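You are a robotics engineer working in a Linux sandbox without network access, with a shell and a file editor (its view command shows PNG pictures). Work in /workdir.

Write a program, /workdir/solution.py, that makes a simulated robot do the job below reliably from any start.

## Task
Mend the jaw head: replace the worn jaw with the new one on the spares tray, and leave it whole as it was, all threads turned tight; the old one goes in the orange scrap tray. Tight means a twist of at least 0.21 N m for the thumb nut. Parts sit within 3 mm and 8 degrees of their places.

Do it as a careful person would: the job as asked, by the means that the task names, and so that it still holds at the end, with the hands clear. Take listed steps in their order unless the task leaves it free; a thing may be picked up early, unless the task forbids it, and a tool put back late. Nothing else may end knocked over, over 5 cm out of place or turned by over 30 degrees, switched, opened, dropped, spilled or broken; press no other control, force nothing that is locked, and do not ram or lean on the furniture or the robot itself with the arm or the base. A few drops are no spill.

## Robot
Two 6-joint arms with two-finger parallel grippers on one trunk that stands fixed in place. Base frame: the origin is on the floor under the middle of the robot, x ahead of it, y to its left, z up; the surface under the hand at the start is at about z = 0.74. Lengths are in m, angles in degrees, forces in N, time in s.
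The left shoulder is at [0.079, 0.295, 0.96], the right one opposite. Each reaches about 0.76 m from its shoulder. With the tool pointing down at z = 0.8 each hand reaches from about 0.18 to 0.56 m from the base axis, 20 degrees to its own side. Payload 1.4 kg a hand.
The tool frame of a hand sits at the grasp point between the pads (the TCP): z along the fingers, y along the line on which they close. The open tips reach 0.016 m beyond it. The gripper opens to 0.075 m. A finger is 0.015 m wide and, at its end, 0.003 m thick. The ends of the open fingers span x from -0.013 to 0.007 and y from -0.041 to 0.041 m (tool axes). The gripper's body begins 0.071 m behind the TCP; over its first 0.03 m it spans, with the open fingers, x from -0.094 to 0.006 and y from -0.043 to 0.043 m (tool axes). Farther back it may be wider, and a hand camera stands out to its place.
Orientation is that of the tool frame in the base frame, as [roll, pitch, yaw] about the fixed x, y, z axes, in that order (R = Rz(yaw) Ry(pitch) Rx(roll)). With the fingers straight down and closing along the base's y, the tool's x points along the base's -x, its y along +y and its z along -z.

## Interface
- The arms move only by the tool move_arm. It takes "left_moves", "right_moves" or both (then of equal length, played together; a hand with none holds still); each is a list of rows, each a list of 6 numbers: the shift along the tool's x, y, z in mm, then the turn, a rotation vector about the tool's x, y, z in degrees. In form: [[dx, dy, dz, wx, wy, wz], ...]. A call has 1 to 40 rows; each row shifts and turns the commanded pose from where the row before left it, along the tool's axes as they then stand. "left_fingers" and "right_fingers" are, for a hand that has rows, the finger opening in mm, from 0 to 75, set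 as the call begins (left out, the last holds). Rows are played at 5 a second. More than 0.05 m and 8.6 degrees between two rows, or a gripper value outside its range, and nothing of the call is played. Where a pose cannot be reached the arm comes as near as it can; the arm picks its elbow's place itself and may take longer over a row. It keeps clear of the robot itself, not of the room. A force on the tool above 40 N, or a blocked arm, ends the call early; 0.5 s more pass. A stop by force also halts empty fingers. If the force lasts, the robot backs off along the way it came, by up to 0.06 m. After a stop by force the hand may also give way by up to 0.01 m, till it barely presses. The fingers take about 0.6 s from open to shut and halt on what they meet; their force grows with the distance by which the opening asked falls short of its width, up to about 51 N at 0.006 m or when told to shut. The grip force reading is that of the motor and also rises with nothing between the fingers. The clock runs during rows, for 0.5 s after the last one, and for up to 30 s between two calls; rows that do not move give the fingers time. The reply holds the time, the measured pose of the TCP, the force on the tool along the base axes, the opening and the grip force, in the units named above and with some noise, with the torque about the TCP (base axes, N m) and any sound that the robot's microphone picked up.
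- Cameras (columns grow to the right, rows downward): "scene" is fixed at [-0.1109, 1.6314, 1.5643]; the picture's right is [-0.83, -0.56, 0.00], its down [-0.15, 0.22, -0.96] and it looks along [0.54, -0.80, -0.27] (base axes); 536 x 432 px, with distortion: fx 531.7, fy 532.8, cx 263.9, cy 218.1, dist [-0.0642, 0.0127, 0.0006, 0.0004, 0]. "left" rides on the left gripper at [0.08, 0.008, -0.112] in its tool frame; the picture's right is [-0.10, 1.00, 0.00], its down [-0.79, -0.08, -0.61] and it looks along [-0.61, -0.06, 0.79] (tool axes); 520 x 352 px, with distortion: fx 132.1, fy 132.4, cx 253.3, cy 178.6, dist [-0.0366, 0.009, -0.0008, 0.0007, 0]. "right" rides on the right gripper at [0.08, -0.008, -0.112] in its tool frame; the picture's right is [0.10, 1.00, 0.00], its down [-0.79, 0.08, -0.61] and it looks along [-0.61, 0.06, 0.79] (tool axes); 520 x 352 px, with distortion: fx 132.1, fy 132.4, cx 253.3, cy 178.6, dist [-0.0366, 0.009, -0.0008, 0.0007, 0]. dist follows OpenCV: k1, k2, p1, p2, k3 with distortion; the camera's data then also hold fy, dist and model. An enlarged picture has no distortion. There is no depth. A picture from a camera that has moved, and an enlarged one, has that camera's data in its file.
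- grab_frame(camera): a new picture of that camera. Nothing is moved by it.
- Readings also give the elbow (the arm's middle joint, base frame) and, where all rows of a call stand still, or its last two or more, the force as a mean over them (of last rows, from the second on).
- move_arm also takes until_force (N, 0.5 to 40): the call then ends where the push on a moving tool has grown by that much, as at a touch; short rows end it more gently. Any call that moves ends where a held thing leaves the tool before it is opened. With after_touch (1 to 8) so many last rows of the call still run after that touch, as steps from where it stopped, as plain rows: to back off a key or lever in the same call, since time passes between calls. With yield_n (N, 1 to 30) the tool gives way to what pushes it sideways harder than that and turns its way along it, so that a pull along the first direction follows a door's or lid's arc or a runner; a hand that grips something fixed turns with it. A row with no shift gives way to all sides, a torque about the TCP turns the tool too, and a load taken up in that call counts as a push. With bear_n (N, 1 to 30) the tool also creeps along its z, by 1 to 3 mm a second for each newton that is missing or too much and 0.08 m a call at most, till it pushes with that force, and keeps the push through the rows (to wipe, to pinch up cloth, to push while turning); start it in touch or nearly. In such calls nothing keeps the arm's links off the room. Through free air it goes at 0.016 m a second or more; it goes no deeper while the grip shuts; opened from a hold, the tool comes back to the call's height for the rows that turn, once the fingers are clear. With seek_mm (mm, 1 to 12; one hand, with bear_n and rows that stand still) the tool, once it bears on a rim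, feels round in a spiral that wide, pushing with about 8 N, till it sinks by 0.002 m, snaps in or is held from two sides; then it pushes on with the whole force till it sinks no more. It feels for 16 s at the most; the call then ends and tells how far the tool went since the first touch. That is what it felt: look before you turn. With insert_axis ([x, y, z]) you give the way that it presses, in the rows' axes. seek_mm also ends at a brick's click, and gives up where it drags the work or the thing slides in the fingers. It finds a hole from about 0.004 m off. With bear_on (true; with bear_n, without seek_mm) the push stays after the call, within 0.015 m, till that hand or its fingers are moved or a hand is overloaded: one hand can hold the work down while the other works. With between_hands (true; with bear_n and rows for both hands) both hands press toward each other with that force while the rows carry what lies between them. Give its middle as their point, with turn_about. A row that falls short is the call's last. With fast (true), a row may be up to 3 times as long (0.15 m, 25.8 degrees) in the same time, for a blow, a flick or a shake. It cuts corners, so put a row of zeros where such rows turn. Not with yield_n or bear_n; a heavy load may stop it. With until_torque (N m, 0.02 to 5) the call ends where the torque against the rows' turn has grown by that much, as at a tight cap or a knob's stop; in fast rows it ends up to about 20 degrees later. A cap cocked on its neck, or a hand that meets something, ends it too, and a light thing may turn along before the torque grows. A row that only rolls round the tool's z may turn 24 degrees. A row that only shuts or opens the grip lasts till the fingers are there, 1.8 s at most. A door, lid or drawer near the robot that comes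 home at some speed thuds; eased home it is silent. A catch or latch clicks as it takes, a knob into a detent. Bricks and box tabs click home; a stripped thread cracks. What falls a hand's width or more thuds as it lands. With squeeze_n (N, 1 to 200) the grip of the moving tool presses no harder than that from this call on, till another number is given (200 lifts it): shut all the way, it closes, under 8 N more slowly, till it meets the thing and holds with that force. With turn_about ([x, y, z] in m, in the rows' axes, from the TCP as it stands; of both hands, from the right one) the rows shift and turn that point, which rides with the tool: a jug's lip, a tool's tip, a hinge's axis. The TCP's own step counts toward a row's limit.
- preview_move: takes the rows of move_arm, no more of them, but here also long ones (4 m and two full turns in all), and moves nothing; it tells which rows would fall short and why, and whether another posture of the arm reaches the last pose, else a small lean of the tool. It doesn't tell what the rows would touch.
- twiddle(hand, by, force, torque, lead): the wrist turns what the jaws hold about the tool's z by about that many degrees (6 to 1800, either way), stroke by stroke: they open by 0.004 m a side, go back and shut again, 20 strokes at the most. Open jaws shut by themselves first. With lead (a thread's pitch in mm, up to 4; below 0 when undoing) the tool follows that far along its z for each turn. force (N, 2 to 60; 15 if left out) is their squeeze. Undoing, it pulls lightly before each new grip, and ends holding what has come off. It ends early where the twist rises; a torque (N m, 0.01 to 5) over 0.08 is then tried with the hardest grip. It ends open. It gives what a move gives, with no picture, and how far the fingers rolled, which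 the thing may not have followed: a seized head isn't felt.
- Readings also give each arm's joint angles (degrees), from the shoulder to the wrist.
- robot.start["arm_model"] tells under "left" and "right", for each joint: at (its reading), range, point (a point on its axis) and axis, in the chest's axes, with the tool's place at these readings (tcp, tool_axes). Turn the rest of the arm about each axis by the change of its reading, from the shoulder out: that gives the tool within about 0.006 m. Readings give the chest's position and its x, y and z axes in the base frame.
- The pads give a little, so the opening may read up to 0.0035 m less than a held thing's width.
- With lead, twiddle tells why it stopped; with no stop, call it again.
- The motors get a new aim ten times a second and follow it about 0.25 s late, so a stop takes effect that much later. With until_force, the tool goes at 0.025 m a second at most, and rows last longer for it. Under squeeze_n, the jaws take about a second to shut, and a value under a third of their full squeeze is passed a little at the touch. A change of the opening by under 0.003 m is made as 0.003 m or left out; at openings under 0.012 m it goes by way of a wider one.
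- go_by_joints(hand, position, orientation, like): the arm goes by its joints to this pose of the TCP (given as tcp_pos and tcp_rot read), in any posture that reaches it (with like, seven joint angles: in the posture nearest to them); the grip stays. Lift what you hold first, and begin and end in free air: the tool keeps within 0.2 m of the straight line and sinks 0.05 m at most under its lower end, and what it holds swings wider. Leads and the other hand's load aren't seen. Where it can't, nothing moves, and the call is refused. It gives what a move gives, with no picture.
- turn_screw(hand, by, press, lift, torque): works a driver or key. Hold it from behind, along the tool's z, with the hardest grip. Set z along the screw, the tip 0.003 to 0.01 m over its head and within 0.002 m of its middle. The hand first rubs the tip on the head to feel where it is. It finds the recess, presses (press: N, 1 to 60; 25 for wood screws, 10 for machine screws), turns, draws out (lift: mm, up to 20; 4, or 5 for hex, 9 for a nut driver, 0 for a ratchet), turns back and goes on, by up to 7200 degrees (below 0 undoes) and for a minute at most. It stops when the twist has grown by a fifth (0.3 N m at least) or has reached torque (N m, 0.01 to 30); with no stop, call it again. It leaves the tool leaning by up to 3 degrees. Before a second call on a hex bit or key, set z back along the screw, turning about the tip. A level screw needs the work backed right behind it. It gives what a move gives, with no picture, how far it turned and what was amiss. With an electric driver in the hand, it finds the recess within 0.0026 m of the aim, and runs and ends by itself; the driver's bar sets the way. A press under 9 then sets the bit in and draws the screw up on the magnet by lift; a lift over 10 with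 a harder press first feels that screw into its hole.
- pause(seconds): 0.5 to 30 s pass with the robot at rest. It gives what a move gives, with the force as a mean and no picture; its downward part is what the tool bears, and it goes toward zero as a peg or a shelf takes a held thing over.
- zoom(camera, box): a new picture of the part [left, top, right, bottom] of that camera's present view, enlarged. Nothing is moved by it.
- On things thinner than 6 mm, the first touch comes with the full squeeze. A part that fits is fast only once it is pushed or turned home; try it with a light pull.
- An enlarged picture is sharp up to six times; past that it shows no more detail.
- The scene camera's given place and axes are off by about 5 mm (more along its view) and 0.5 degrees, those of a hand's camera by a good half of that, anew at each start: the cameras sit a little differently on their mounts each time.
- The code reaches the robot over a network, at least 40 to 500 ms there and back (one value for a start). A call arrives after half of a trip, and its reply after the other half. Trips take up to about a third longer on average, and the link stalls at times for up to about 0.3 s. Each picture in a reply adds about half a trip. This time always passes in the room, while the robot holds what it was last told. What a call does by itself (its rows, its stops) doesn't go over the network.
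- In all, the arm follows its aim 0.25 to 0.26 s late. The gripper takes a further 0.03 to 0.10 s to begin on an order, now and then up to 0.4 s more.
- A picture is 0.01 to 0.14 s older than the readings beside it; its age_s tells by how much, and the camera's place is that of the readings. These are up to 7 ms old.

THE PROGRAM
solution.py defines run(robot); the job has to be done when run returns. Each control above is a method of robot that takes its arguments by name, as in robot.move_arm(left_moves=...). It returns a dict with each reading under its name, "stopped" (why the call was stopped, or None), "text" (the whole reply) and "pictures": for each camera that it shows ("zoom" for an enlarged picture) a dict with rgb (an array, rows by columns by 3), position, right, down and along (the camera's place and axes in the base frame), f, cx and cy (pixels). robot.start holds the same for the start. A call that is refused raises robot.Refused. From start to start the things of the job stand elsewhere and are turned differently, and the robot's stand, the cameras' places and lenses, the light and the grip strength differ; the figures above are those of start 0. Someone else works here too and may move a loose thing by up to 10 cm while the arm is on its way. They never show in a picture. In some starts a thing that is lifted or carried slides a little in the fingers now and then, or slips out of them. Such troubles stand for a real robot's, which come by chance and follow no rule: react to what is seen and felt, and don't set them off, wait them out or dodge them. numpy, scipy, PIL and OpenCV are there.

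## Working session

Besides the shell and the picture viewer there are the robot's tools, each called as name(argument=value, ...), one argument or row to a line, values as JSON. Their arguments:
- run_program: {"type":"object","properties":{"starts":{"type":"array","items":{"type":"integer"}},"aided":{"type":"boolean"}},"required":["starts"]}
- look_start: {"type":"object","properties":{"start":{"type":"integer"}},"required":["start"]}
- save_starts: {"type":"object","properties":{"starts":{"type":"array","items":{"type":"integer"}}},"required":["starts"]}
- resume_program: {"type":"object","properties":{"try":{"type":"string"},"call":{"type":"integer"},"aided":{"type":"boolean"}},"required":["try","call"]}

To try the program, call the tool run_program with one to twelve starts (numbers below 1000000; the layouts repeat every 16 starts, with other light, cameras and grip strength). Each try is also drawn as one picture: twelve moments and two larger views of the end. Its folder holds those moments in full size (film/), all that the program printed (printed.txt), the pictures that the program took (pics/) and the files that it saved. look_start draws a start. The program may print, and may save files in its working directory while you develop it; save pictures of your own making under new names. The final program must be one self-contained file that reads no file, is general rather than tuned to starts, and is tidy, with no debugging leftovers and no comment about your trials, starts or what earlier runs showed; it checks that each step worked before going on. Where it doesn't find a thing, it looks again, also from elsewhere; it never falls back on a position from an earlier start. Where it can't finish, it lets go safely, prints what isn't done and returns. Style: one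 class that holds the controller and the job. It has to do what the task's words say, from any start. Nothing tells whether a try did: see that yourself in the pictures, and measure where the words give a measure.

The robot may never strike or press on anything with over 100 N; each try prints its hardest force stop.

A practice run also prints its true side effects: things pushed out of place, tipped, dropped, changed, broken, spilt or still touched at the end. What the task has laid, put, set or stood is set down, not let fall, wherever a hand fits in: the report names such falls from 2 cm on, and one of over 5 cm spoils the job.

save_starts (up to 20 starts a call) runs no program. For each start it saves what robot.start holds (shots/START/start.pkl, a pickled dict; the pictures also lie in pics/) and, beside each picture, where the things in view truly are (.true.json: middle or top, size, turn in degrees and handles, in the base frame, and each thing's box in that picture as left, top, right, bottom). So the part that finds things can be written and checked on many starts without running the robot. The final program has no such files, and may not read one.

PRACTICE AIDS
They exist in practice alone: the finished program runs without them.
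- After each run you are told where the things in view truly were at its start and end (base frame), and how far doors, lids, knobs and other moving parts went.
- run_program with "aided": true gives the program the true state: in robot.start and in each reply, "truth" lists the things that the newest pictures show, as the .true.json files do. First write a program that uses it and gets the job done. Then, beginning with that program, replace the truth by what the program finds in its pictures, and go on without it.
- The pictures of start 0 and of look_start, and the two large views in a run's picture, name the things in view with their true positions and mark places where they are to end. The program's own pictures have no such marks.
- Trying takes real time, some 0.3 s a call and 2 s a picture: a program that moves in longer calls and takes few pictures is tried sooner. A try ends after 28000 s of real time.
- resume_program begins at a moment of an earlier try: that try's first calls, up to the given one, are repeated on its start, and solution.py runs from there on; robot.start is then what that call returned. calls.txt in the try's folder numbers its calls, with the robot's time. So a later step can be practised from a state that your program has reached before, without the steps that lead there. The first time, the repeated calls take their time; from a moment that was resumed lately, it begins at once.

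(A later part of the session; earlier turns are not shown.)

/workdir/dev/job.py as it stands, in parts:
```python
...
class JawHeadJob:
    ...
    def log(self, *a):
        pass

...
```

```bash
cd /workdir; cat > dev/seg.sh <<'E'
#!/bin/bash
# seg.sh run t0 t1
awk -v a=$2 -v b=$3 '$1>=a && $1<=b' $1/log.txt | sed -E 's/ +/ /g; s/\[ /[/g' | awk '/ pic d/{printf " <%s>",substr($3,1,4); next} {printf "\n%s",substr($0,1,'${W:-175}')}'; echo
E
chmod +x dev/seg.sh; dev/seg.sh runs/013_start1 395 460;  dev/seg.sh runs/013_start1 715 745; dev/seg.sh runs/013_start4 1290 1405
```

```text
 400.9 head left 0.97 383 [-0.12 -0.89 0.02 0.09 -0.07 -0.02] <d046>
 400.9 measure thumb nut 1 0.93 72 [0.17 0.05 0.17 -0. 0. -0. ] at [0.17 -69.95 80.69 -0. 0. -0. ] <d047>
 409.5 turned tool [-3.84 -71.66 100.39] lag [-1.73 -0.35 -16.54 -0.46 1.45 0.38] F [-0.9, 1.2, -5.7] T [-0.25, -0.13, 0.01] gap 29.1 38.7
 411.0 pulled tool [-4.59 -71.32 101.98] lag [-2.48 -0.01 -31.94 -0.04 2.25 0.87] F [0.1, 0.9, -9.8] T [-0.18, -0.04, -0.03] gap 29.1 38.7
 418.4 LAG tool [0.27 -69.42 105.38] lag [0.36 -1.9 3.04 -0.07 -0.47 0.4 ] F [-2.5, 0.6, -1.2] T [0.05, -0.03, -0.01] gap 42.1 0.0
 423.1 head left 0.98 378 [0.47 1.61 0.14 0.08 -0.02 0.15] <d048>
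 423.1 measure thumb nut 1 0.89 72 [0.13 0.1 -0.03 -0. 0. -0. ] at [0.13 -69.9 81.07 -0. 0. -0. ] <d049>
 431.8 turned tool [-1.35 -71.24 104.86] lag [0.76 0.07 -12.45 -0.42 0.86 0.34] F [-1.7, 1.6, -4.5] T [-0.12, -0.16, -0.04] gap 28.7 39.1
 433.4 pulled tool [-0.64 -71.28 107.15] lag [1.47 0.04 -27.16 0.11 1.83 0.71] F [3.9, -2.0, -5.0] T [-0.13, -0.06, -0.03] gap 28.7 37.7
 440.9 LAG tool [0.44 -71.08 105.64] lag [0.53 -3.56 2.91 -0.25 -0.45 0.25] F [0.9, -0.5, 0.2] T [0.0, 0.01, 0.02] gap 41.7 0.0
 445.5 head left 0.98 380 [-0.09 -0.26 -0.16 -0.06 -0.03 -0.02] <d050>
 445.5 measure thumb nut 1 0.94 72 [0.17 0.1 -0.02 -0. 0. -0. ] at [0.17 -69.9 81.47 -0. 0. -0. ] <d051>
 454.2 turned tool [-0.41 -70.79 120.12] lag [1.7 0.52 2.41 -0.11 -0.12 0.43] F [-2.7, 2.5, -1.2] T [0.01, -0.01, 0.0] gap 28.9 39.4
 455.7 pulled tool [-0.21 -72.66 137.38] lag [1.9 -1.35 2.67 -0.14 -0.26 0.19] F [-0.8, 0.8, -1.4] T [0.02, -0.04, 0.01] gap 28.9 39.3
 458.1 NOTE tool [-129.85 54.62 137.15] lag [-1.91 10.89 -1.77 -0.43 -0.78 0.2 ] F [0.6, -1.3, -0.4] T [0.01, 0.0, 0.03] gap 0.0 5.9 stopped in row 8 (left hand): the held thi
 458.1 TROUBLE the thumb nut 1 slipped out of the fingers

 715.2 turned tool [-2.14 67.65 100.86] lag [-1.91 -1.64 -15.5 0.06 1.26 -0.59] F [-0.9, -0.2, -3.7] T [-0.15, -0.15, -0.03] gap 29.3 38.9
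 716.7 pulled tool [-1.96 67.97 102.23] lag [-1.73 -1.32 -31.12 0.29 2.13 -0.21] F [-1.4, 0.4, -9.9] T [-0.05, -0.33, -0.01] gap 29.3 38.9
 730.2 head left 0.97 449 [-0.19 -0.39 -0.6 -0.02 -0.01 -0.08] <d069>
 730.2 measure thumb nut 2 0.93 71 [0.05 -0.05 0.02 0. -0. 0. ] at [0.05 69.95 80.45 0. -0. 0. ] <d070>
 740.2 turned tool [-1.88 67.61 111.63] lag [-1.65 -1.68 -5.34 0. 0.48 -0.17] F [0.5, -0.3, 0.0] T [0.0, -0.01, -0.02] gap 29.5 39.4
 741.7 pulled tool [-4.34 68.28 125.7 ] lag [-4.11 -1.01 -8.27 0.05 0.88 -0.19] F [-0.3, 0.4, -2.4] T [-0.01, -0.03, -0.02] gap 29.5 38.8
 743.8 NOTE tool [-108.61 83.03 132.45] lag [1.97 -5.31 1.61 0.02 -0.16 0.07] F [-1.9, -0.1, 0.1] T [0.01, -0.04, 0.0] gap 0.0 12.8 heard: thud stopped in row 6 (left hand): t
 743.8 TROUBLE the thumb nut 2 slipped out of the fingers

1294.2 turned tool [-0.23 -68.21 97.07] lag [-0.2 0.17 0.73 0.05 -0.29 0.5 ] F [-0.9, 0.0, 0.3] T [0.0, 0.16, 0.02] gap 29.4 26.0
1308.2 turned tool [-0.33 -68.5 96.46] lag [-0.3 -0.12 0.62 -0.04 -0.4 0.83] F [-0.7, 0.0, 0.4] T [0.01, 0.1, 0.0] gap 29.7 26.1
1318.2 head left 0.96 551 [-0.02 0.2 0.13 -0.01 0. 0. ] <d146>
1318.2 measure thumb nut 1 0.9 71 [-0.2 0.07 -0.02 0. -0. -0. ] at [-0.2 -69.93 73.91 0. -0. -0. ] <d147>
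1327.6 turned tool [-0.32 -67.72 94.85] lag [-0.29 0.66 -0.48 0.36 -0.29 0.7 ] F [-0.2, -0.2, 0.3] T [-0.07, 0.15, -0.03] gap 28.8 29.7
1333.9 LAG tool [-0.2 -70.29 97.51] lag [0.72 1.04 2.68 -0.18 -0.66 -0.08] F [-0.3, 0.9, 0.6] T [0.0, -0.02, 0.02] gap 42.0 0.0
1338.6 head left 0.97 562 [0.02 0.51 0.07 0.01 0.05 0.14] <d148>
1338.6 measure thumb nut 1 0.92 71 [-0.25 0.12 -0.09 0. -0. -0. ] at [-0.25 -69.88 73.31 0. -0. -0. ] <d149>
1348.1 turned tool [-0.7 -68.71 93.3 ] lag [-0.67 -0.33 -1.43 0.25 -0.15 0.51] F [-1.6, 0.5, -0.4] T [0.07, 0.1, -0.02] gap 29.1 29.5
1360.4 NOTE tool [15.22 -77.41 98.02] lag [1.7 1.44 -4.41 0.9 0.89 0.55] F [1.0, -1.6, -1.6] T [-0.05, -0.05, 0.0] gap 0.0 39.3 stopped in row 13 (left hand): the held thing l
1360.4 TROUBLE the thumb nut 1 slipped out of the fingers
1365.8 strokes (np.float64(-16.8720143588404), 15, 72)
1372.6 head left 0.9 343 [-1.05 0.76 -1.41 -0.31 0.77 0.4 ] <d150>
1382.4 head left 0.93 525 [0.48 -1.14 1.4 0.18 -0.7 -0.32] <d151>
1382.4 measure thumb nut 1 0.93 71 [-0.27 0.09 -3.46 0. -0. -0. ] at [-0.27 -69.91 72.63 0. -0. -0. ] <d152>
1391.9 turned tool [-0.72 -67.44 90.4 ] lag [-0.69 0.94 -3.64 0.47 0.25 1.39] F [-0.7, -0.1, -0.5] T [0.0, -0.06, 0.2] gap 29.4 28.9
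1404.6 NOTE tool [19.64 -75.74 98.65] lag [0.47 0.44 -1.73 0.13 -0.07 -0.06] F [0.9, -0.7, 0.0] T [-0.03, -0.03, -0.02] gap 0.0 39.3 stopped in row 11 (left hand): the held th
1404.6 TROUBLE the thumb nut 1 slipped out of the fingers
```

```bash
cd /workdir; wc -l dev/*.py; ls runs
```

```text
    40 dev/ba.py
    58 dev/base.py
     8 dev/build.py
    61 dev/dbg.py
    10 dev/ed.py
    12 dev/fing.py
    31 dev/fit_fingers.py
    36 dev/fit_open.py
    34 dev/fit_open2.py
     3 dev/full.py
    33 dev/geo.py
   947 dev/job.py
   473 dev/job_old.py
    27 dev/kin.py
    89 dev/parts.py
    40 dev/plansim.py
    11 dev/sheet.py
    27 dev/tools.py
   357 dev/vis.py
    27 dev/x1.py
    23 dev/x2.py
    18 dev/x3.py
    36 dev/x4.py
    17 dev/x5.py
  2418 total
002_start1
003_start8
004_start8
005_start0
005_start1
005_start14
005_start3
005_start4
005_start6
006_start0
006_start4
006_start6
007_start8
008_start8
009_start8
010_start8
011_start8
012_start1
012_start14
012_start3
012_start4
013_start0
013_start1
013_start3
013_start4
```

```bash
cd /workdir; cat dev/parts.py; cat dev/build.py; cat dev/dbg.py; cat dev/full.py; cat dev/ed.py; cat dev/dig.sh dev/seg.sh
```

```text
from vis import *

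# ---------------------------------------------------------------- the parts (mm, each standing on z = 0)

STUDS = (-70.0, 70.0)
POCKETS = (45.0, 135.0, -135.0, -45.0)
PITCH = 1.25


def hull(points):
    faces = np.unique(ConvexHull(points).equations.round(5), axis=0)
    return np.c_[faces[:, :3], -faces[:, 3]]


def octagon(x, y, corner):
    half = np.array([[corner - x, -y], [x - corner, -y], [x, corner - y], [x, y - corner]], float)
    return np.vstack([half, -half])


def jaw_seat(angle):
    return frame([0, 0, 20], angle) @ frame([30, 0, 0])


def base_shape():
    plate = rect(-58, 78, -92, 92)
    edges = [loop(plate, 16.1, step=5), loop(plate, 4.3, step=5), circle(66.5, 0, 5.3, 64.4, 8)]
    rods = [(66.5, 0, 5.5, 20, 64)]
    for y in STUDS:
        side = np.sign(y)
        edges += [circle(0, y, 9, 20, 16), circle(0, y, 9, 65, 20), circle(0, y, 3.1, 85.3, 10), circle(0, side * 104, 4.7, 7.8, 10),
                  loop(rect(-12, 12, *sorted([side * 92, side * 114])), 4, 4)]
        rods += [(0, y, 9, 20, 65), (0, y, 3.9, 65, 83.5)]
    walls = [prism(rect(*r), 0, 6.5) for r in ((-10, 18, 10.6, 14.6), (-10, 18, -14.6, -10.6), (17.6, 21.6, -15, 15))]
    return shape(edges, rods, [prism(plate, 0, 17)] + [s for a in POCKETS for s in moved_solids(walls, jaw_seat(a))])


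def nut_shape():
    return shape([circle(0, 0, 15, 4.5, 32), circle(0, 0, 15, 13.7, 32), circle(0, 0, 4.1, 14, 12)], [(0, 0, 15, 4.3, 14)])


def bridge_shape():
    plate = rect(-21.2, 21.2, -86, 86)
    edges = [loop(plate, 0.6, step=4), loop(plate, 7.9, step=4), circle(0, 0, 19.8, 29.8, 36), circle(0, 0, 20, 8, 36)]
    return shape(edges + [circle(0, y, 4.2, 8, 12) for y in STUDS], [(0, 0, 20, 8, 30)], [prism(plate, 0, 8)])


def ring_shape():
    tab, slot = rect(-88, -53, -7, 7), np.c_[octagon(9.1, 4.35, 2.7), np.zeros(8)]
    edges = [circle(0, 0, 53.7, 0, 80), circle(0, 0, 53.7, 8, 80), circle(0, 0, 16.3, 8, 24), circle(-79, 0, 6, 32, 14)]
    edges += [loop(apply(frame(yaw=a) @ frame([-24.1, 24.1, 0], 4.8), slot)[:, :2], 8) for a in (0, 90, 180, 270)]
    for z in (0, 8):
        edges += [segment([*a, z], [*b, z]) for a, b in zip(tab[[2, 3, 0]], tab[[3, 0, 1]])]
    return shape(edges, [(0, 0, 53.7, 0, 8), (-79, 0, 7, 8, 30)], [prism(tab, 0, 8)])


def jaw_shape():
    body = np.array([[-17, -5.4], [-11.1, -10], [17, -10], [17, 10], [-11.1, 10], [-17, 5.4]], float)
    edges = [loop(body, 0), loop(body, 36), uprights(body, 0, 36, 10), circle(4, 0, 4, 36, 12), circle(4, 0, 4, 41.7, 12)]
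    return shape(edges, [(4, 0, 4, 36, 41.7)], [prism(body, 0, 36)])


def finger_shape(gap):
    """The outlines of both fingers in the tool's frame, as the hand's camera sees them."""
    far = [(-10.7, 0, 8), (-17.9, 0.07, 0), (-31.4, 1.0, -15), (-49.2, 2.16, -35)]
    outer = [(6.57, 2.59, 15), (6.55, 3.96, 8), (6.47, 5.39, 0), (6.75, 7.54, -12.84), (6.74, 16.84, -35), (6.98, 24.9, -55)]
    tip = [(5.6, 0.5, 16), (5.6, 2, 16)]
    lines = [(np.array(line) + [0, gap / 2, 0]) * [1, side, 1] for line in (far, outer, tip) for side in (1, -1)]
    return shape([segment(a, b, 6) for line in lines for a, b in zip(line, line[1:])])


def gripper_solids(gap):
    """What the gripper hides, a little enlarged, in the tool's frame."""
    tip = [(8, -1, 17), (8, 4, 17), (-3, -1, 17), (-3, 4, 17), (8, -1, -14), (8, 9, -14), (-31, -1, -14), (-31, 5, -14)]
    root = [(8, -1, -12), (8, 9, -12), (-29, -1, -12), (-29, 5, -12), (8, 0, -71), (8, 33, -71), (-75, 1, -71), (-75, 25, -71)]
    fingers = [hull((np.array(p) + [0, gap / 2, 0]) * [1, side, 1]) for p in (tip, root) for side in (1, -1)]
    return fingers + [prism(rect(-94, 9, -65, 65), -220, -62)]


BASE = base_shape()
HEAD_BOX = np.array([[-88.0, -114, 0], [78, 114, 95]])
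TRAY_FLOOR = 4.0

# period: the turn after which it looks the same; pad: where the fingers take it; yaws: from which sides;
# width: between the fingers; weight (N) and its middle; entry: how far it slides down to its seat.
KINDS = dict(
    nut=dict(shape=nut_shape(), period=1, pad=(0, 0, 9), yaws=(0,), width=30, weight=0.7, middle=(0, 0, 8), entry=12.3),
    bridge=dict(shape=bridge_shape(), period=180, pad=(0, 0, 19), yaws=(0, 180), width=40, weight=2.4, middle=(0, 0, 9), entry=20.3),
    ring=dict(shape=ring_shape(), period=360, pad=(-79, 0, 21), yaws=(-80, 80), width=14, weight=1.9, middle=(-12, 0, 5), entry=7.0),
    jaw=dict(shape=jaw_shape(), period=360, pad=(1, 0, 23), yaws=(180, 0), width=20, weight=1.9, middle=(0, 0, 18), entry=8.0))
import sys,re
def body(f): return re.sub(r'^from (vis|parts|job) import \*\n','',open('/workdir/dev/'+f).read(),flags=re.M)
blob='None'; first=0
if len(sys.argv)>2:
    n,b=open(sys.argv[2]).read().split(); blob=repr(b); print('resume at call',n)
    m=re.search(r'ck_(\d+)\.txt',sys.argv[2]); first=int(m.group(1)) if m else 0
src=body('vis.py')+body('parts.py')+body('job.py')+'\n'+body('dbg.py')+'\nBLOB = '+blob+'\nFIRST = %d\n'%first+open(sys.argv[1]).read()
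open('/workdir/solution.py','w').write(src); compile(src,'solution.py','exec')
import base64, pickle, sys, time, traceback, zlib
from PIL import Image
np.set_printoptions(precision=2, suppress=True, linewidth=200)
class Counted:
    def __init__(s, robot, n=0): s._r = robot; s.n = n; s.truth = {}
    def __getattr__(s, k):
        a = getattr(s._r, k)
        if callable(a) and k != 'Refused':
            def f(**kw):
                s.n += 1; r = a(**kw)
                if r.get('truth'): s.truth = r['truth']
                return r
            return f
        return a
class Dbg(JawHeadJob):
    n = 0; keep = True
    def __init__(self, robot, blob=None):
        if blob is None:
            super().__init__(Counted(robot))
        else:
            n, d = pickle.loads(zlib.decompress(base64.b64decode(blob)))
            self.__dict__.update(d); self.robot = Counted(robot, n)
            for p in self.parts: p.__dict__.update(KINDS[p.kind]); p.box = box_of(p.shape)
        self.t0 = time.time()
    def checkpoint(self, tag):
        saved = [(a.lens, a.finger_shots) for a in self.arms]
        for a in self.arms:
            a.lens = {k: (np.zeros_like(v) if k == 'rgb' else v) for k, v in a.lens.items() if k not in ('tones', 'colours', 'truth')}; a.finger_shots = []
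        d = {k: v for k, v in self.__dict__.items() if k != 'robot'}
        for p in self.parts: p.shape = None
        d['reading'] = {k: v for k, v in self.reading.items() if k not in ('pictures', 'truth')}
        open('ck_%s.txt' % tag.replace(' ', '_'), 'w').write('%d %s' % (self.robot.n, base64.b64encode(zlib.compress(pickle.dumps((self.robot.n, d)))).decode()))
        for a, s in zip(self.arms, saved): a.lens, a.finger_shots = s
        for p in self.parts: p.shape = KINDS[p.kind]['shape']
        self.log('CHECKPOINT', tag, 'call', self.robot.n, 'real', int(time.time() - self.t0))
    def log(self, *a):
        with open('log.txt', 'a') as f:
            print('%6.1f' % self.reading['clock'], *[round(float(x), 2) if isinstance(x, (float, np.floating)) else x for x in a], file=f)
    def show(self, tag, pic, T, s, blockers=()):
        img = pic['rgb'].copy(); E = seen_edges(pic, T, s, blockers)
        if len(E):
            uv, nn, P = project_edges(pic, T, E); pull, c = edge_pull(pic, uv, nn, 1.0)
            for (u, v), ok in zip(uv, (c > .3) & (abs(pull) < 1.2)): img[int(v + .5), int(u + .5)] = (0, 255, 0) if ok else (255, 0, 255)
        Dbg.n += 1; name = 'd%03d_%s' % (Dbg.n, tag.replace(' ', '_'))
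        Image.fromarray(img).save(name + '.jpg', quality=88)
        if Dbg.keep:
            pickle.dump(dict(pic={k: (v if k != 'rgb' else cv2.imencode('.png', v)[1]) for k, v in pic.items() if k not in ('tones', 'colours')}, T=T, blockers=[b.astype(np.float32) for b in blockers],
                             cams={a.side: self.camera(a) for a in self.arms}, mounts={a.side: a.mount for a in self.arms}, truth=self.robot.truth), open(name + '.pkl', 'wb'))
        self.log('   pic', name)
    def state(self, arm, tag=''):
        r = self.reading; h = arm.side
        self.log(tag, 'tool', self.tool(arm)[:3, 3], 'lag', difference(self.tool(arm), self.aim(arm)), 'F', r[h + '_ft_force'], 'T', r[h + '_ft_torque'], 'gap', self.gap(arm), r[h + '_finger_force'], *self.extra())
    def extra(self):
        return [l for l in self.reading['text'].split('\n') if not l.startswith(('clock', 'left_', 'right_', 'chest', 'head pan', 'left joints allow', 'right joints allow', 'stops so far'))]
    def noted(self, arm):
        if self.extra(): self.state(arm, 'NOTE')
def guarded(f):
    def run(robot):
        try: f(robot)
        except Exception: print(traceback.format_exc()[-900:])
    return run
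@guarded
def run(robot):
    Dbg(robot, BLOB).run(FIRST)
class Ed:
    def __init__(s,f): s.f='/workdir/dev/'+f; s.t=open(s.f).read()
    def rep(s,a,b):
        assert s.t.count(a)==1,(s.t.count(a),a)
        s.t=s.t.replace(a,b)
    def between(s,a,b,new):
        i=s.t.index(a); k=s.t.index(b,i); s.t=s.t[:i]+new+s.t[k:]
    def __enter__(s): return s
    def __exit__(s,e,*a):
        if e is None: open(s.f,'w').write(s.t)
#!/bin/bash
for r in "$@"; do echo "== $r"; grep -E "STEP|TROUBLE|NOTE|BAD|tighten|found|darkness|sits" $r/log.txt | sed -E 's/tool \[[^]]*\] lag \[[^]]*\]//; s/ +/ /g' | cut -c1-${W:-200}; done
#!/bin/bash
# seg.sh run t0 t1
awk -v a=$2 -v b=$3 '$1>=a && $1<=b' $1/log.txt | sed -E 's/ +/ /g; s/\[ /[/g' | awk '/ pic d/{printf " <%s>",substr($3,1,4); next} {printf "\n%s",substr($0,1,'${W:-175}')}'; echo
```

```bash
cd /workdir; cat dev/vis.py
```

```text
from functools import partial
from itertools import islice
from types import SimpleNamespace

import cv2
import numpy as np
from scipy.optimize import least_squares
from scipy.spatial import ConvexHull
from scipy.spatial.transform import Rotation

# ---------------------------------------------------------------- rigid motions (4 x 4, mm)

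def frame(p=(0, 0, 0), yaw=0.0, R=None):
    c, s = np.cos(np.radians(yaw)), np.sin(np.radians(yaw))
    T = np.array([[c, -s, 0, p[0]], [s, c, 0, p[1]], [0, 0, 1, p[2]], [0, 0, 0, 1]], float)
    if R is not None:
        T[:3, :3] = R
    return T

def turn(rotvec):
    return frame(R=cv2.Rodrigues(np.radians(np.array(rotvec, float)))[0])

def inv(T):
    return frame(-T[:3, :3].T @ T[:3, 3], R=T[:3, :3].T)

def apply(T, points):
    return np.asarray(points, float) @ T[:3, :3].T + T[:3, 3]

def twist(T):
    """Shift (mm) and rotation vector (degrees) of T."""
    return np.r_[T[:3, 3], Rotation.from_matrix(T[:3, :3]).as_rotvec(degrees=True)]

def untwist(v):
    return frame(v[:3]) @ turn(v[3:])

def raised(T, height):
    return frame([0, 0, height]) @ T

def heading(T):
    return np.degrees(np.arctan2(T[1, 0], T[0, 0]))

def lean(T):
    return np.degrees(np.arccos(np.clip(T[2, 2], -1, 1)))

def wrap(angle, period=360.0):
    return (angle + period / 2) % period - period / 2

# ---------------------------------------------------------------- shapes

def rect(x0, x1, y0, y1):
    return np.array([[x0, y0], [x1, y0], [x1, y1], [x0, y1]], float)

def ngon(x, y, r, n=16):
    a = np.arange(n) * 2 * np.pi / n
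    return np.c_[x + r * np.cos(a), y + r * np.sin(a)]

def segment(a, b, n=None, step=3.0):
    """Edge samples (point, tangent) along a straight edge."""
    a, b = np.array(a, float), np.array(b, float)
    length = np.linalg.norm(b - a)
    n = n or max(2, int(length / step))
    return np.c_[a + np.outer((np.arange(n) + .5) / n, b - a), np.tile((b - a) / length, (n, 1))]

def loop(poly, z, n=None, step=3.0):
    return np.vstack([segment([*a, z], [*b, z], n, step) for a, b in zip(poly, np.roll(poly, -1, 0))])

def uprights(poly, z0, z1, n=3):
    return np.vstack([segment([*a, z0], [*a, z1], n) for a in poly])

def circle(x, y, r, z, n=24):
    a = (np.arange(n) + .5) * 2 * np.pi / n
    c, s, o = np.cos(a), np.sin(a), np.zeros(n)
    return np.c_[x + r * c, y + r * s, z + o, -s, c, o]

def prism(poly, z0, z1):
    """Half spaces (normal, offset) of an upright convex prism."""
    d = np.roll(poly, -1, 0) - poly
    n = np.c_[d[:, 1], -d[:, 0]] / np.linalg.norm(d, axis=1)[:, None]
    return np.vstack([np.c_[n, np.zeros(len(n)), (n * poly).sum(1)], [0, 0, 1, z1], [0, 0, -1, -z0]])

def shape(edges=(), rods=(), solids=()):
    """Sharp edges, upright cylinders (x, y, r, z0, z1) and the convex solids that hide things."""
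    solids = list(solids) + [prism(ngon(x, y, r), z0, z1) for x, y, r, z0, z1 in rods]
    return dict(edges=np.vstack(edges) if len(edges) else np.zeros((0, 6)), rods=list(rods), solids=solids)

def moved_solids(solids, T):
    return [np.c_[s[:, :3] @ T[:3, :3].T, s[:, 3] + s[:, :3] @ T[:3, :3].T @ T[:3, 3]] for s in solids]

def merge(*placed):
    """One shape out of (shape, upright pose) pairs."""
    edges, rods, solids = [], [], []
    for s, T in placed:
        edges.append(np.c_[apply(T, s['edges'][:, :3]), s['edges'][:, 3:] @ T[:3, :3].T])
        rods += [(*apply(T, [x, y, 0])[:2], r, z0 + T[2, 3], z1 + T[2, 3]) for x, y, r, z0, z1 in s['rods']]
        solids += moved_solids(s['solids'], T)
    return dict(edges=np.vstack(edges), rods=rods, solids=solids)

def outline(s, eye, n=5):
    """The shape's edge samples, with the cylinders' flanks as seen from eye."""
    rows = [s['edges']]
    for x, y, r, z0, z1 in s['rods']:
        d = eye[:2] - [x, y]
        half = np.arccos(min(1.0, r / np.linalg.norm(d)))
        for a in np.arctan2(d[1], d[0]) + np.array([half, -half]):
            u, v = x + r * np.cos(a), y + r * np.sin(a)
            rows.append(segment([u, v, z0], [u, v, z1], n))
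    return np.vstack(rows)

def hidden(points, eye, solids, slack=0.35):
    """Which points have one of the solids between them and the eye."""
    if not solids or not len(points):
        return np.zeros(len(points), bool)
    planes = np.vstack(solids).astype(np.float32)
    first = np.cumsum([0] + [len(s) for s in solids[:-1]])
    room = planes[:, 3] - np.float32(slack) - points.astype(np.float32) @ planes[:, :3].T
    rate = (eye - points).astype(np.float32) @ planes[:, :3].T
    rate[np.abs(rate) < 1e-6] = 1e-6
    t = room / rate
    enter = np.maximum.reduceat(np.where(rate < 0, t, 0), first, axis=1)
    leave = np.minimum.reduceat(np.where(rate > 0, t, 1), first, axis=1)
    return (np.minimum(leave, 1) > np.maximum(enter, 0)).any(1)

# ---------------------------------------------------------------- pictures

def camera_pose(pic):
    R = Rotation.from_matrix(np.c_[pic['right'], pic['down'], pic['along']]).as_matrix()
    return frame(np.array(pic['position']) * 1000, R=R)

def pixels(pic, P):
    """Pixels of points that are given in the camera's frame."""
    z = np.maximum(P[..., 2], 1e-3)
    x, y = P[..., 0] / z, P[..., 1] / z
    if pic.get('dist') is not None:
        k1, k2, p1, p2, k3 = pic['dist']
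        r2 = np.minimum(x * x + y * y, 9.0)
        g = 1 + r2 * (k1 + r2 * (k2 + r2 * k3))
        x, y = x * g + 2 * p1 * x * y + p2 * (r2 + 2 * x * x), y * g + p1 * (r2 + 2 * y * y) + 2 * p2 * x * y
    return np.stack([pic['cx'] + pic['f'] * x, pic['cy'] + pic.get('fy', pic['f']) * y], -1)

def inside(pic, uv, margin=3):
    h, w = pic['rgb'].shape[:2]
    return (uv[..., 0] > margin) & (uv[..., 0] < w - 1 - margin) & (uv[..., 1] > margin) & (uv[..., 1] < h - 1 - margin)

def tones(pic):
    """Brightness and two colour differences, on a scale on which dark edges count too."""
    if 'tones' not in pic:
        r, g, b = cv2.split(np.log(cv2.GaussianBlur(pic['rgb'].astype(np.float32), (0, 0), 0.7) + 25))
        pic['tones'] = cv2.merge([(r + 2 * g + b) / 4, r - g, 0.7 * (g - b)])
        pic['grain'] = 0.008 + 1.2 * np.percentile(np.linalg.norm(np.diff(pic['tones'], axis=1), axis=2), 50)
    return pic['tones']

def sample(image, uv):
    uv = uv.astype(np.float32)
    return cv2.remap(image, uv[..., 0], uv[..., 1], cv2.INTER_LINEAR, borderMode=cv2.BORDER_REPLICATE)

def project_edges(pic, T, edges):
    """Pixels, unit normals and camera-frame points of edge samples; T leads into the camera's frame."""
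    P = apply(T, edges[:, :3])
    uv = pixels(pic, P)
    t = pixels(pic, P + 0.1 * edges[:, 3:] @ T[:3, :3].T) - uv
    t /= np.linalg.norm(t, axis=1)[:, None] + 1e-12
    return uv, np.c_[t[:, 1], -t[:, 0]], P

def edge_pull(pic, uv, normal, sigma):
    """For each sample: the way along its normal to the edge nearby (pixels), and how clear that edge is (0..1)."""
    step = 0.5 if sigma < 2 else 1.0
    reach = int(np.ceil((2.5 * sigma + 1.5) / step))
    s = np.arange(-reach, reach + 1) * step
    along = np.c_[-normal[:, 1], normal[:, 0]]
    line = uv[:, None] + normal[:, None] * s[None, :, None]
    profile = sum(sample(tones(pic), line + k * along[:, None]) for k in (-3, -1.5, 0, 1.5, 3)) / 5
    slope = np.linalg.norm(profile[:, 2:] - profile[:, :-2], axis=2) / (2 * step)
    a, b, c = slope[:, :-2], slope[:, 1:-1], slope[:, 2:]
    place = s[2:-2] + step * np.clip((a - c) / np.minimum(2 * (a - 2 * b + c), -1e-9), -.5, .5)
    weight = ((b >= a) & (b > c)) * b ** 4 / (b ** 4 + pic['grain'] ** 4) * np.sqrt(b / 0.06) * np.exp(-0.5 * (place / sigma) ** 2)
    total = weight.sum(1)
    return (weight * place).sum(1) / (total + 1e-9), total / (total + 0.25)

def seen_edges(pic, T, s, blockers=()):
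    """The shape's edge samples that are in plain view; blockers are solids in the camera's frame."""
    eye = inv(T)[:3, 3]
    edges = outline(s, eye)
    P = apply(T, edges[:, :3])
    sight = edges[:, :3] - eye
    endwise = np.abs((sight * edges[:, 3:]).sum(1)) > 0.97 * np.linalg.norm(sight, axis=1)
    edges = edges[(P[:, 2] > 15) & inside(pic, pixels(pic, P), 5) & ~endwise]
    edges = edges[~hidden(edges[:, :3], eye, s['solids'])]
    return edges[~hidden(apply(T, edges[:, :3]), np.zeros(3), list(blockers))]

def refine(shots, T, blockers=(), reach=6.0, give=(10, 10, 10, 5, 5, 5), anchor=None):
    """Fits the pose T (shape to camera) to the edges in (picture, shape) pairs.

    reach: how far to look for an edge at first (pixels).
    give: how far (mm, degrees, in the shape's axes) the pose may be expected to lie from the anchor.
    Returns the pose, the share of the samples that lie on an edge, and their number."""
    anchor = T if anchor is None else anchor
    prior = np.diag(1 / np.array(give, float) ** 2)
    nudges = [untwist(0.01 * d) for d in np.eye(6)]
    sigmas = [*np.geomspace(reach, 1, int(np.ceil(3 * np.log(reach))) + 1), 1.0]
    for k, sigma in enumerate(sigmas):
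        if k % 3 == 0 or k == len(sigmas) - 1:
            visible = [(pic, seen_edges(pic, T, s, blockers)) for pic, s in shots]
            visible = [(pic, edges) for pic, edges in visible if len(edges)]
            if not visible:
                return T, 0.0, 0
        for _ in range(2):
            rows, pulls = [], []
            for pic, edges in visible:
                uv, normal, _ = project_edges(pic, T, edges)
                pulls.append(edge_pull(pic, uv, normal, sigma))
                rows.append(np.stack([((pixels(pic, apply(T @ d, edges[:, :3])) - uv) * normal).sum(1) * 100 for d in nudges], 1))
            J, (pull, clear) = np.vstack(rows), np.hstack(pulls)
            w = clear / (1 + (pull / sigma) ** 2) / (2 * sigma) ** 2
            off = twist(inv(anchor) @ T)
            T = T @ untwist(np.linalg.solve(J.T @ (J * w[:, None]) + prior, J.T @ (w * pull) - prior @ off))
    return T, float(np.mean((clear > 0.3) & (np.abs(pull) < 1.2))), len(pull)

def edge_maps(pic, spread):
    """For eight directions of the normal: how near each pixel lies to a clear edge of that direction (0..1)."""
    t = cv2.GaussianBlur(tones(pic), (0, 0), 0.8)
    gx, gy = cv2.Sobel(t, -1, 1, 0) / 8, cv2.Sobel(t, -1, 0, 1) / 8
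    c, s, power = (gx * gx - gy * gy).sum(2), (2 * gx * gy).sum(2), (gx * gx + gy * gy).sum(2)
    norm = np.hypot(c, s) + 1e-12
    strength = power / (power + (1.5 * pic['grain']) ** 2)
    disc = cv2.getStructuringElement(cv2.MORPH_ELLIPSE, (2 * spread + 1,) * 2)
    maps = []
    for a in np.arange(8) * np.pi / 4:
        match = np.maximum(0, (c * np.cos(a) + s * np.sin(a)) / norm) ** 3 * strength
        maps.append(cv2.GaussianBlur(cv2.dilate(match.astype(np.float32), disc), (0, 0), 0.7 * spread))
    maps = np.array(maps)
    return maps - 0.5 * maps.mean(0)

def search(pic, view, s, guesses, radius, step, blockers=(), keep=4):
    """Slides each guessed pose (world) level over the table; gives the poses whose edges match best.

    view leads from the world into the camera's frame."""
    shifts = lattice(radius, step)
    depth = max(40.0, (view @ guesses[0])[2, 3])
    maps = edge_maps(pic, int(np.clip(round(0.4 * step * pic['f'] / depth), 1, 6)))
    h, w = maps.shape[1:]
    found = []
    for guess in guesses:
        edges = seen_edges(pic, view @ guess, s, blockers)
        if len(edges) < 20:
            continue
        _, normal, P = project_edges(pic, view @ guess, edges[::max(1, len(edges) // 200)])
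        way = np.round(np.arctan2(normal[:, 1], normal[:, 0]) * 8 / np.pi).astype(int) % 8
        uv = pixels(pic, P + (shifts @ view[:3, :3].T)[:, None])
        u, v = np.clip(uv[..., 0] + .5, 0, w - 1).astype(int), np.clip(uv[..., 1] + .5, 0, h - 1).astype(int)
        score = (maps[way, v, u] * inside(pic, uv)).mean(1)
        found += [(score[i], frame(shifts[i]) @ guess) for i in np.argsort(-score)[:12]]
    best = []
    for _, T in sorted(found, key=lambda f: -f[0]):
        gaps = [twist(inv(B) @ T) for B in best]
        if all(np.linalg.norm(g[:3]) > 2.1 * step or np.linalg.norm(g[3:]) > 25 for g in gaps):
            best.append(T)
            if len(best) == keep:
                break
    return best

def colours(pic):
    """Masks of the colours that matter here, judged against the grey of the table."""
    if 'colours' not in pic:
        r, g, b = cv2.split(np.log(cv2.GaussianBlur(pic['rgb'].astype(np.float32), (0, 0), 0.8) + 6))
        warm, yellow = r - g, g - b
        grey = (np.abs(warm) < 0.2) & (np.abs(yellow) < 0.25)
        if grey.mean() > 0.1:
            warm, yellow = warm - np.median(warm[grey]), yellow - np.median(yellow[grey])
        pic['colours'] = dict(red=(warm > 0.35) & (yellow < 0.55 * warm),
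                              orange=(warm > 0.55) & (yellow > 0.55 * warm) & (yellow < 1.8 * warm),
                              brass=(yellow > 0.4) & (warm > 0.05) & (warm < 0.62 * yellow),
                              green=(warm < -0.3) & (yellow > 0.1))
    return pic['colours']

def plain(pic):
    """Mask of the pixels that are smooth and nearly grey, as the bare table is."""
    t = cv2.GaussianBlur(tones(pic), (0, 0), 1.0)
    slope = np.hypot(cv2.Sobel(t, -1, 1, 0), cv2.Sobel(t, -1, 0, 1)).max(2) / 8
    return (slope < 0.022) & ~np.any(list(colours(pic).values()), axis=0)

def plan_view(pic, camera, image, middle, half, cell, z):
    """The image as seen from above on the plane at height z, and which cells the picture covers."""
    ticks = np.arange(-half, half + cell / 2, cell)
    grid = np.stack(np.broadcast_arrays(middle[0] + ticks[:, None], middle[1] + ticks[None, :], float(z)), -1)
    P = apply(inv(camera), grid)
    uv = pixels(pic, P)
    seen = inside(pic, uv, 1) & (P[..., 2] > 0.3 * np.linalg.norm(P, axis=-1))
    return sample(image.astype(np.float32), uv), seen, grid

def patches(pic, camera, colour, middle, half, heights, cell, join):
    """The patches of a colour that show at all these heights: pose (x along the longer side), sides and area (mm2)."""
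    views = [plan_view(pic, camera, colours(pic)[colour], middle, half, cell, z) for z in heights]
    mask = np.all([(image > 0.5) & seen for image, seen, _ in views], axis=0)
    count, labels = cv2.connectedComponents(cv2.dilate(mask.astype(np.uint8), np.ones((int(join / cell) | 1,) * 2)))
    for k in range(1, count):
        cells = views[0][2][(labels == k) & mask][:, :2].astype(np.float32)
        (x, y), sides, angle = cv2.minAreaRect(cells)
        yield frame([x, y, 0], angle + 90 * (sides[1] > sides[0])), np.sort(sides)[::-1] + cell / 2, len(cells) * cell ** 2

# ---------------------------------------------------------------- kinematics

def forward(arm, q):
    """Tool pose in the base frame for six joint angles, and its Jacobian (per degree)."""
    T, axes, points = np.eye(4), [], []
    for axis, point, angle in zip(arm.axes, arm.points, q - arm.rest):
        axes.append(T[:3, :3] @ axis)
        points.append(apply(T, point))
        step = turn(axis * angle)
        step[:3, 3] = point - step[:3, :3] @ point
        T = T @ step
    T = T @ arm.tcp
    axes = np.array(axes)
    return T, np.vstack([np.radians(np.cross(axes, T[:3, 3] - np.array(points))).T, axes.T])

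def difference(A, B):
    """Shift and turn (about the pose's own point, in the outer axes) that lead from pose B to pose A."""
    return np.r_[A[:3, 3] - B[:3, 3], twist(frame(R=A[:3, :3] @ B[:3, :3].T))[3:]]

def nudged(T, d):
    return frame(T[:3, 3] + d[:3], R=turn(d[3:])[:3, :3] @ T[:3, :3])

def inverse(arm, T, q):
    """Joint angles near q for a tool pose, and how many degrees are left to the nearest limit (below 0: out of reach)."""
    q, scale = np.array(q, float), np.array([1, 1, 1, 3, 3, 3])
    for _ in range(25):
        now, J = forward(arm, q)
        error = difference(T, now) * scale
        if np.linalg.norm(error) < 0.02:
            return q, min((q - arm.limits[:, 0]).min(), (arm.limits[:, 1] - q).min())
        J = J * scale[:, None]
        step = np.linalg.solve(J.T @ J + 0.01 * np.eye(6), J.T @ error)
        q += step * min(1, 25 / np.abs(step).max())
    return q, -np.linalg.norm(error)

def pointing(point, yaw, tilt, pad=(1, 0, 10)):
    """Tool pose with the pads at the point, the camera behind as seen along yaw, and the fingers raised forward by tilt."""
    return frame(point, yaw) @ turn([0, -tilt, 0]) @ frame(R=np.diag([-1., 1, -1])) @ frame(-np.array(pad, float))

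def bearing(T):
    """The yaw of a tool pose, as pointing takes it."""
    return np.degrees(np.arctan2(-T[0, 1], T[1, 1]))

def prism_corners(poly, z0, z1):
    return np.array([[x, y, z] for x, y in poly for z in (z0, z1)], float)


def box_of(s):
    return np.array([[*s['edges'][:, :2].min(0), 0], s['edges'][:, :3].max(0)])

def box_distance(points, pose, box):
    local = apply(inv(pose), points)
    return np.linalg.norm(local - np.clip(local, *box), axis=-1)

def lattice(radius, step):
    """Level shifts on a square grid within the radius."""
    ticks = np.arange(-(radius // step), radius // step + 1) * step
    return np.array([(x, y, 0) for x in ticks for y in ticks if np.hypot(x, y) <= radius + 1e-6], float)
```

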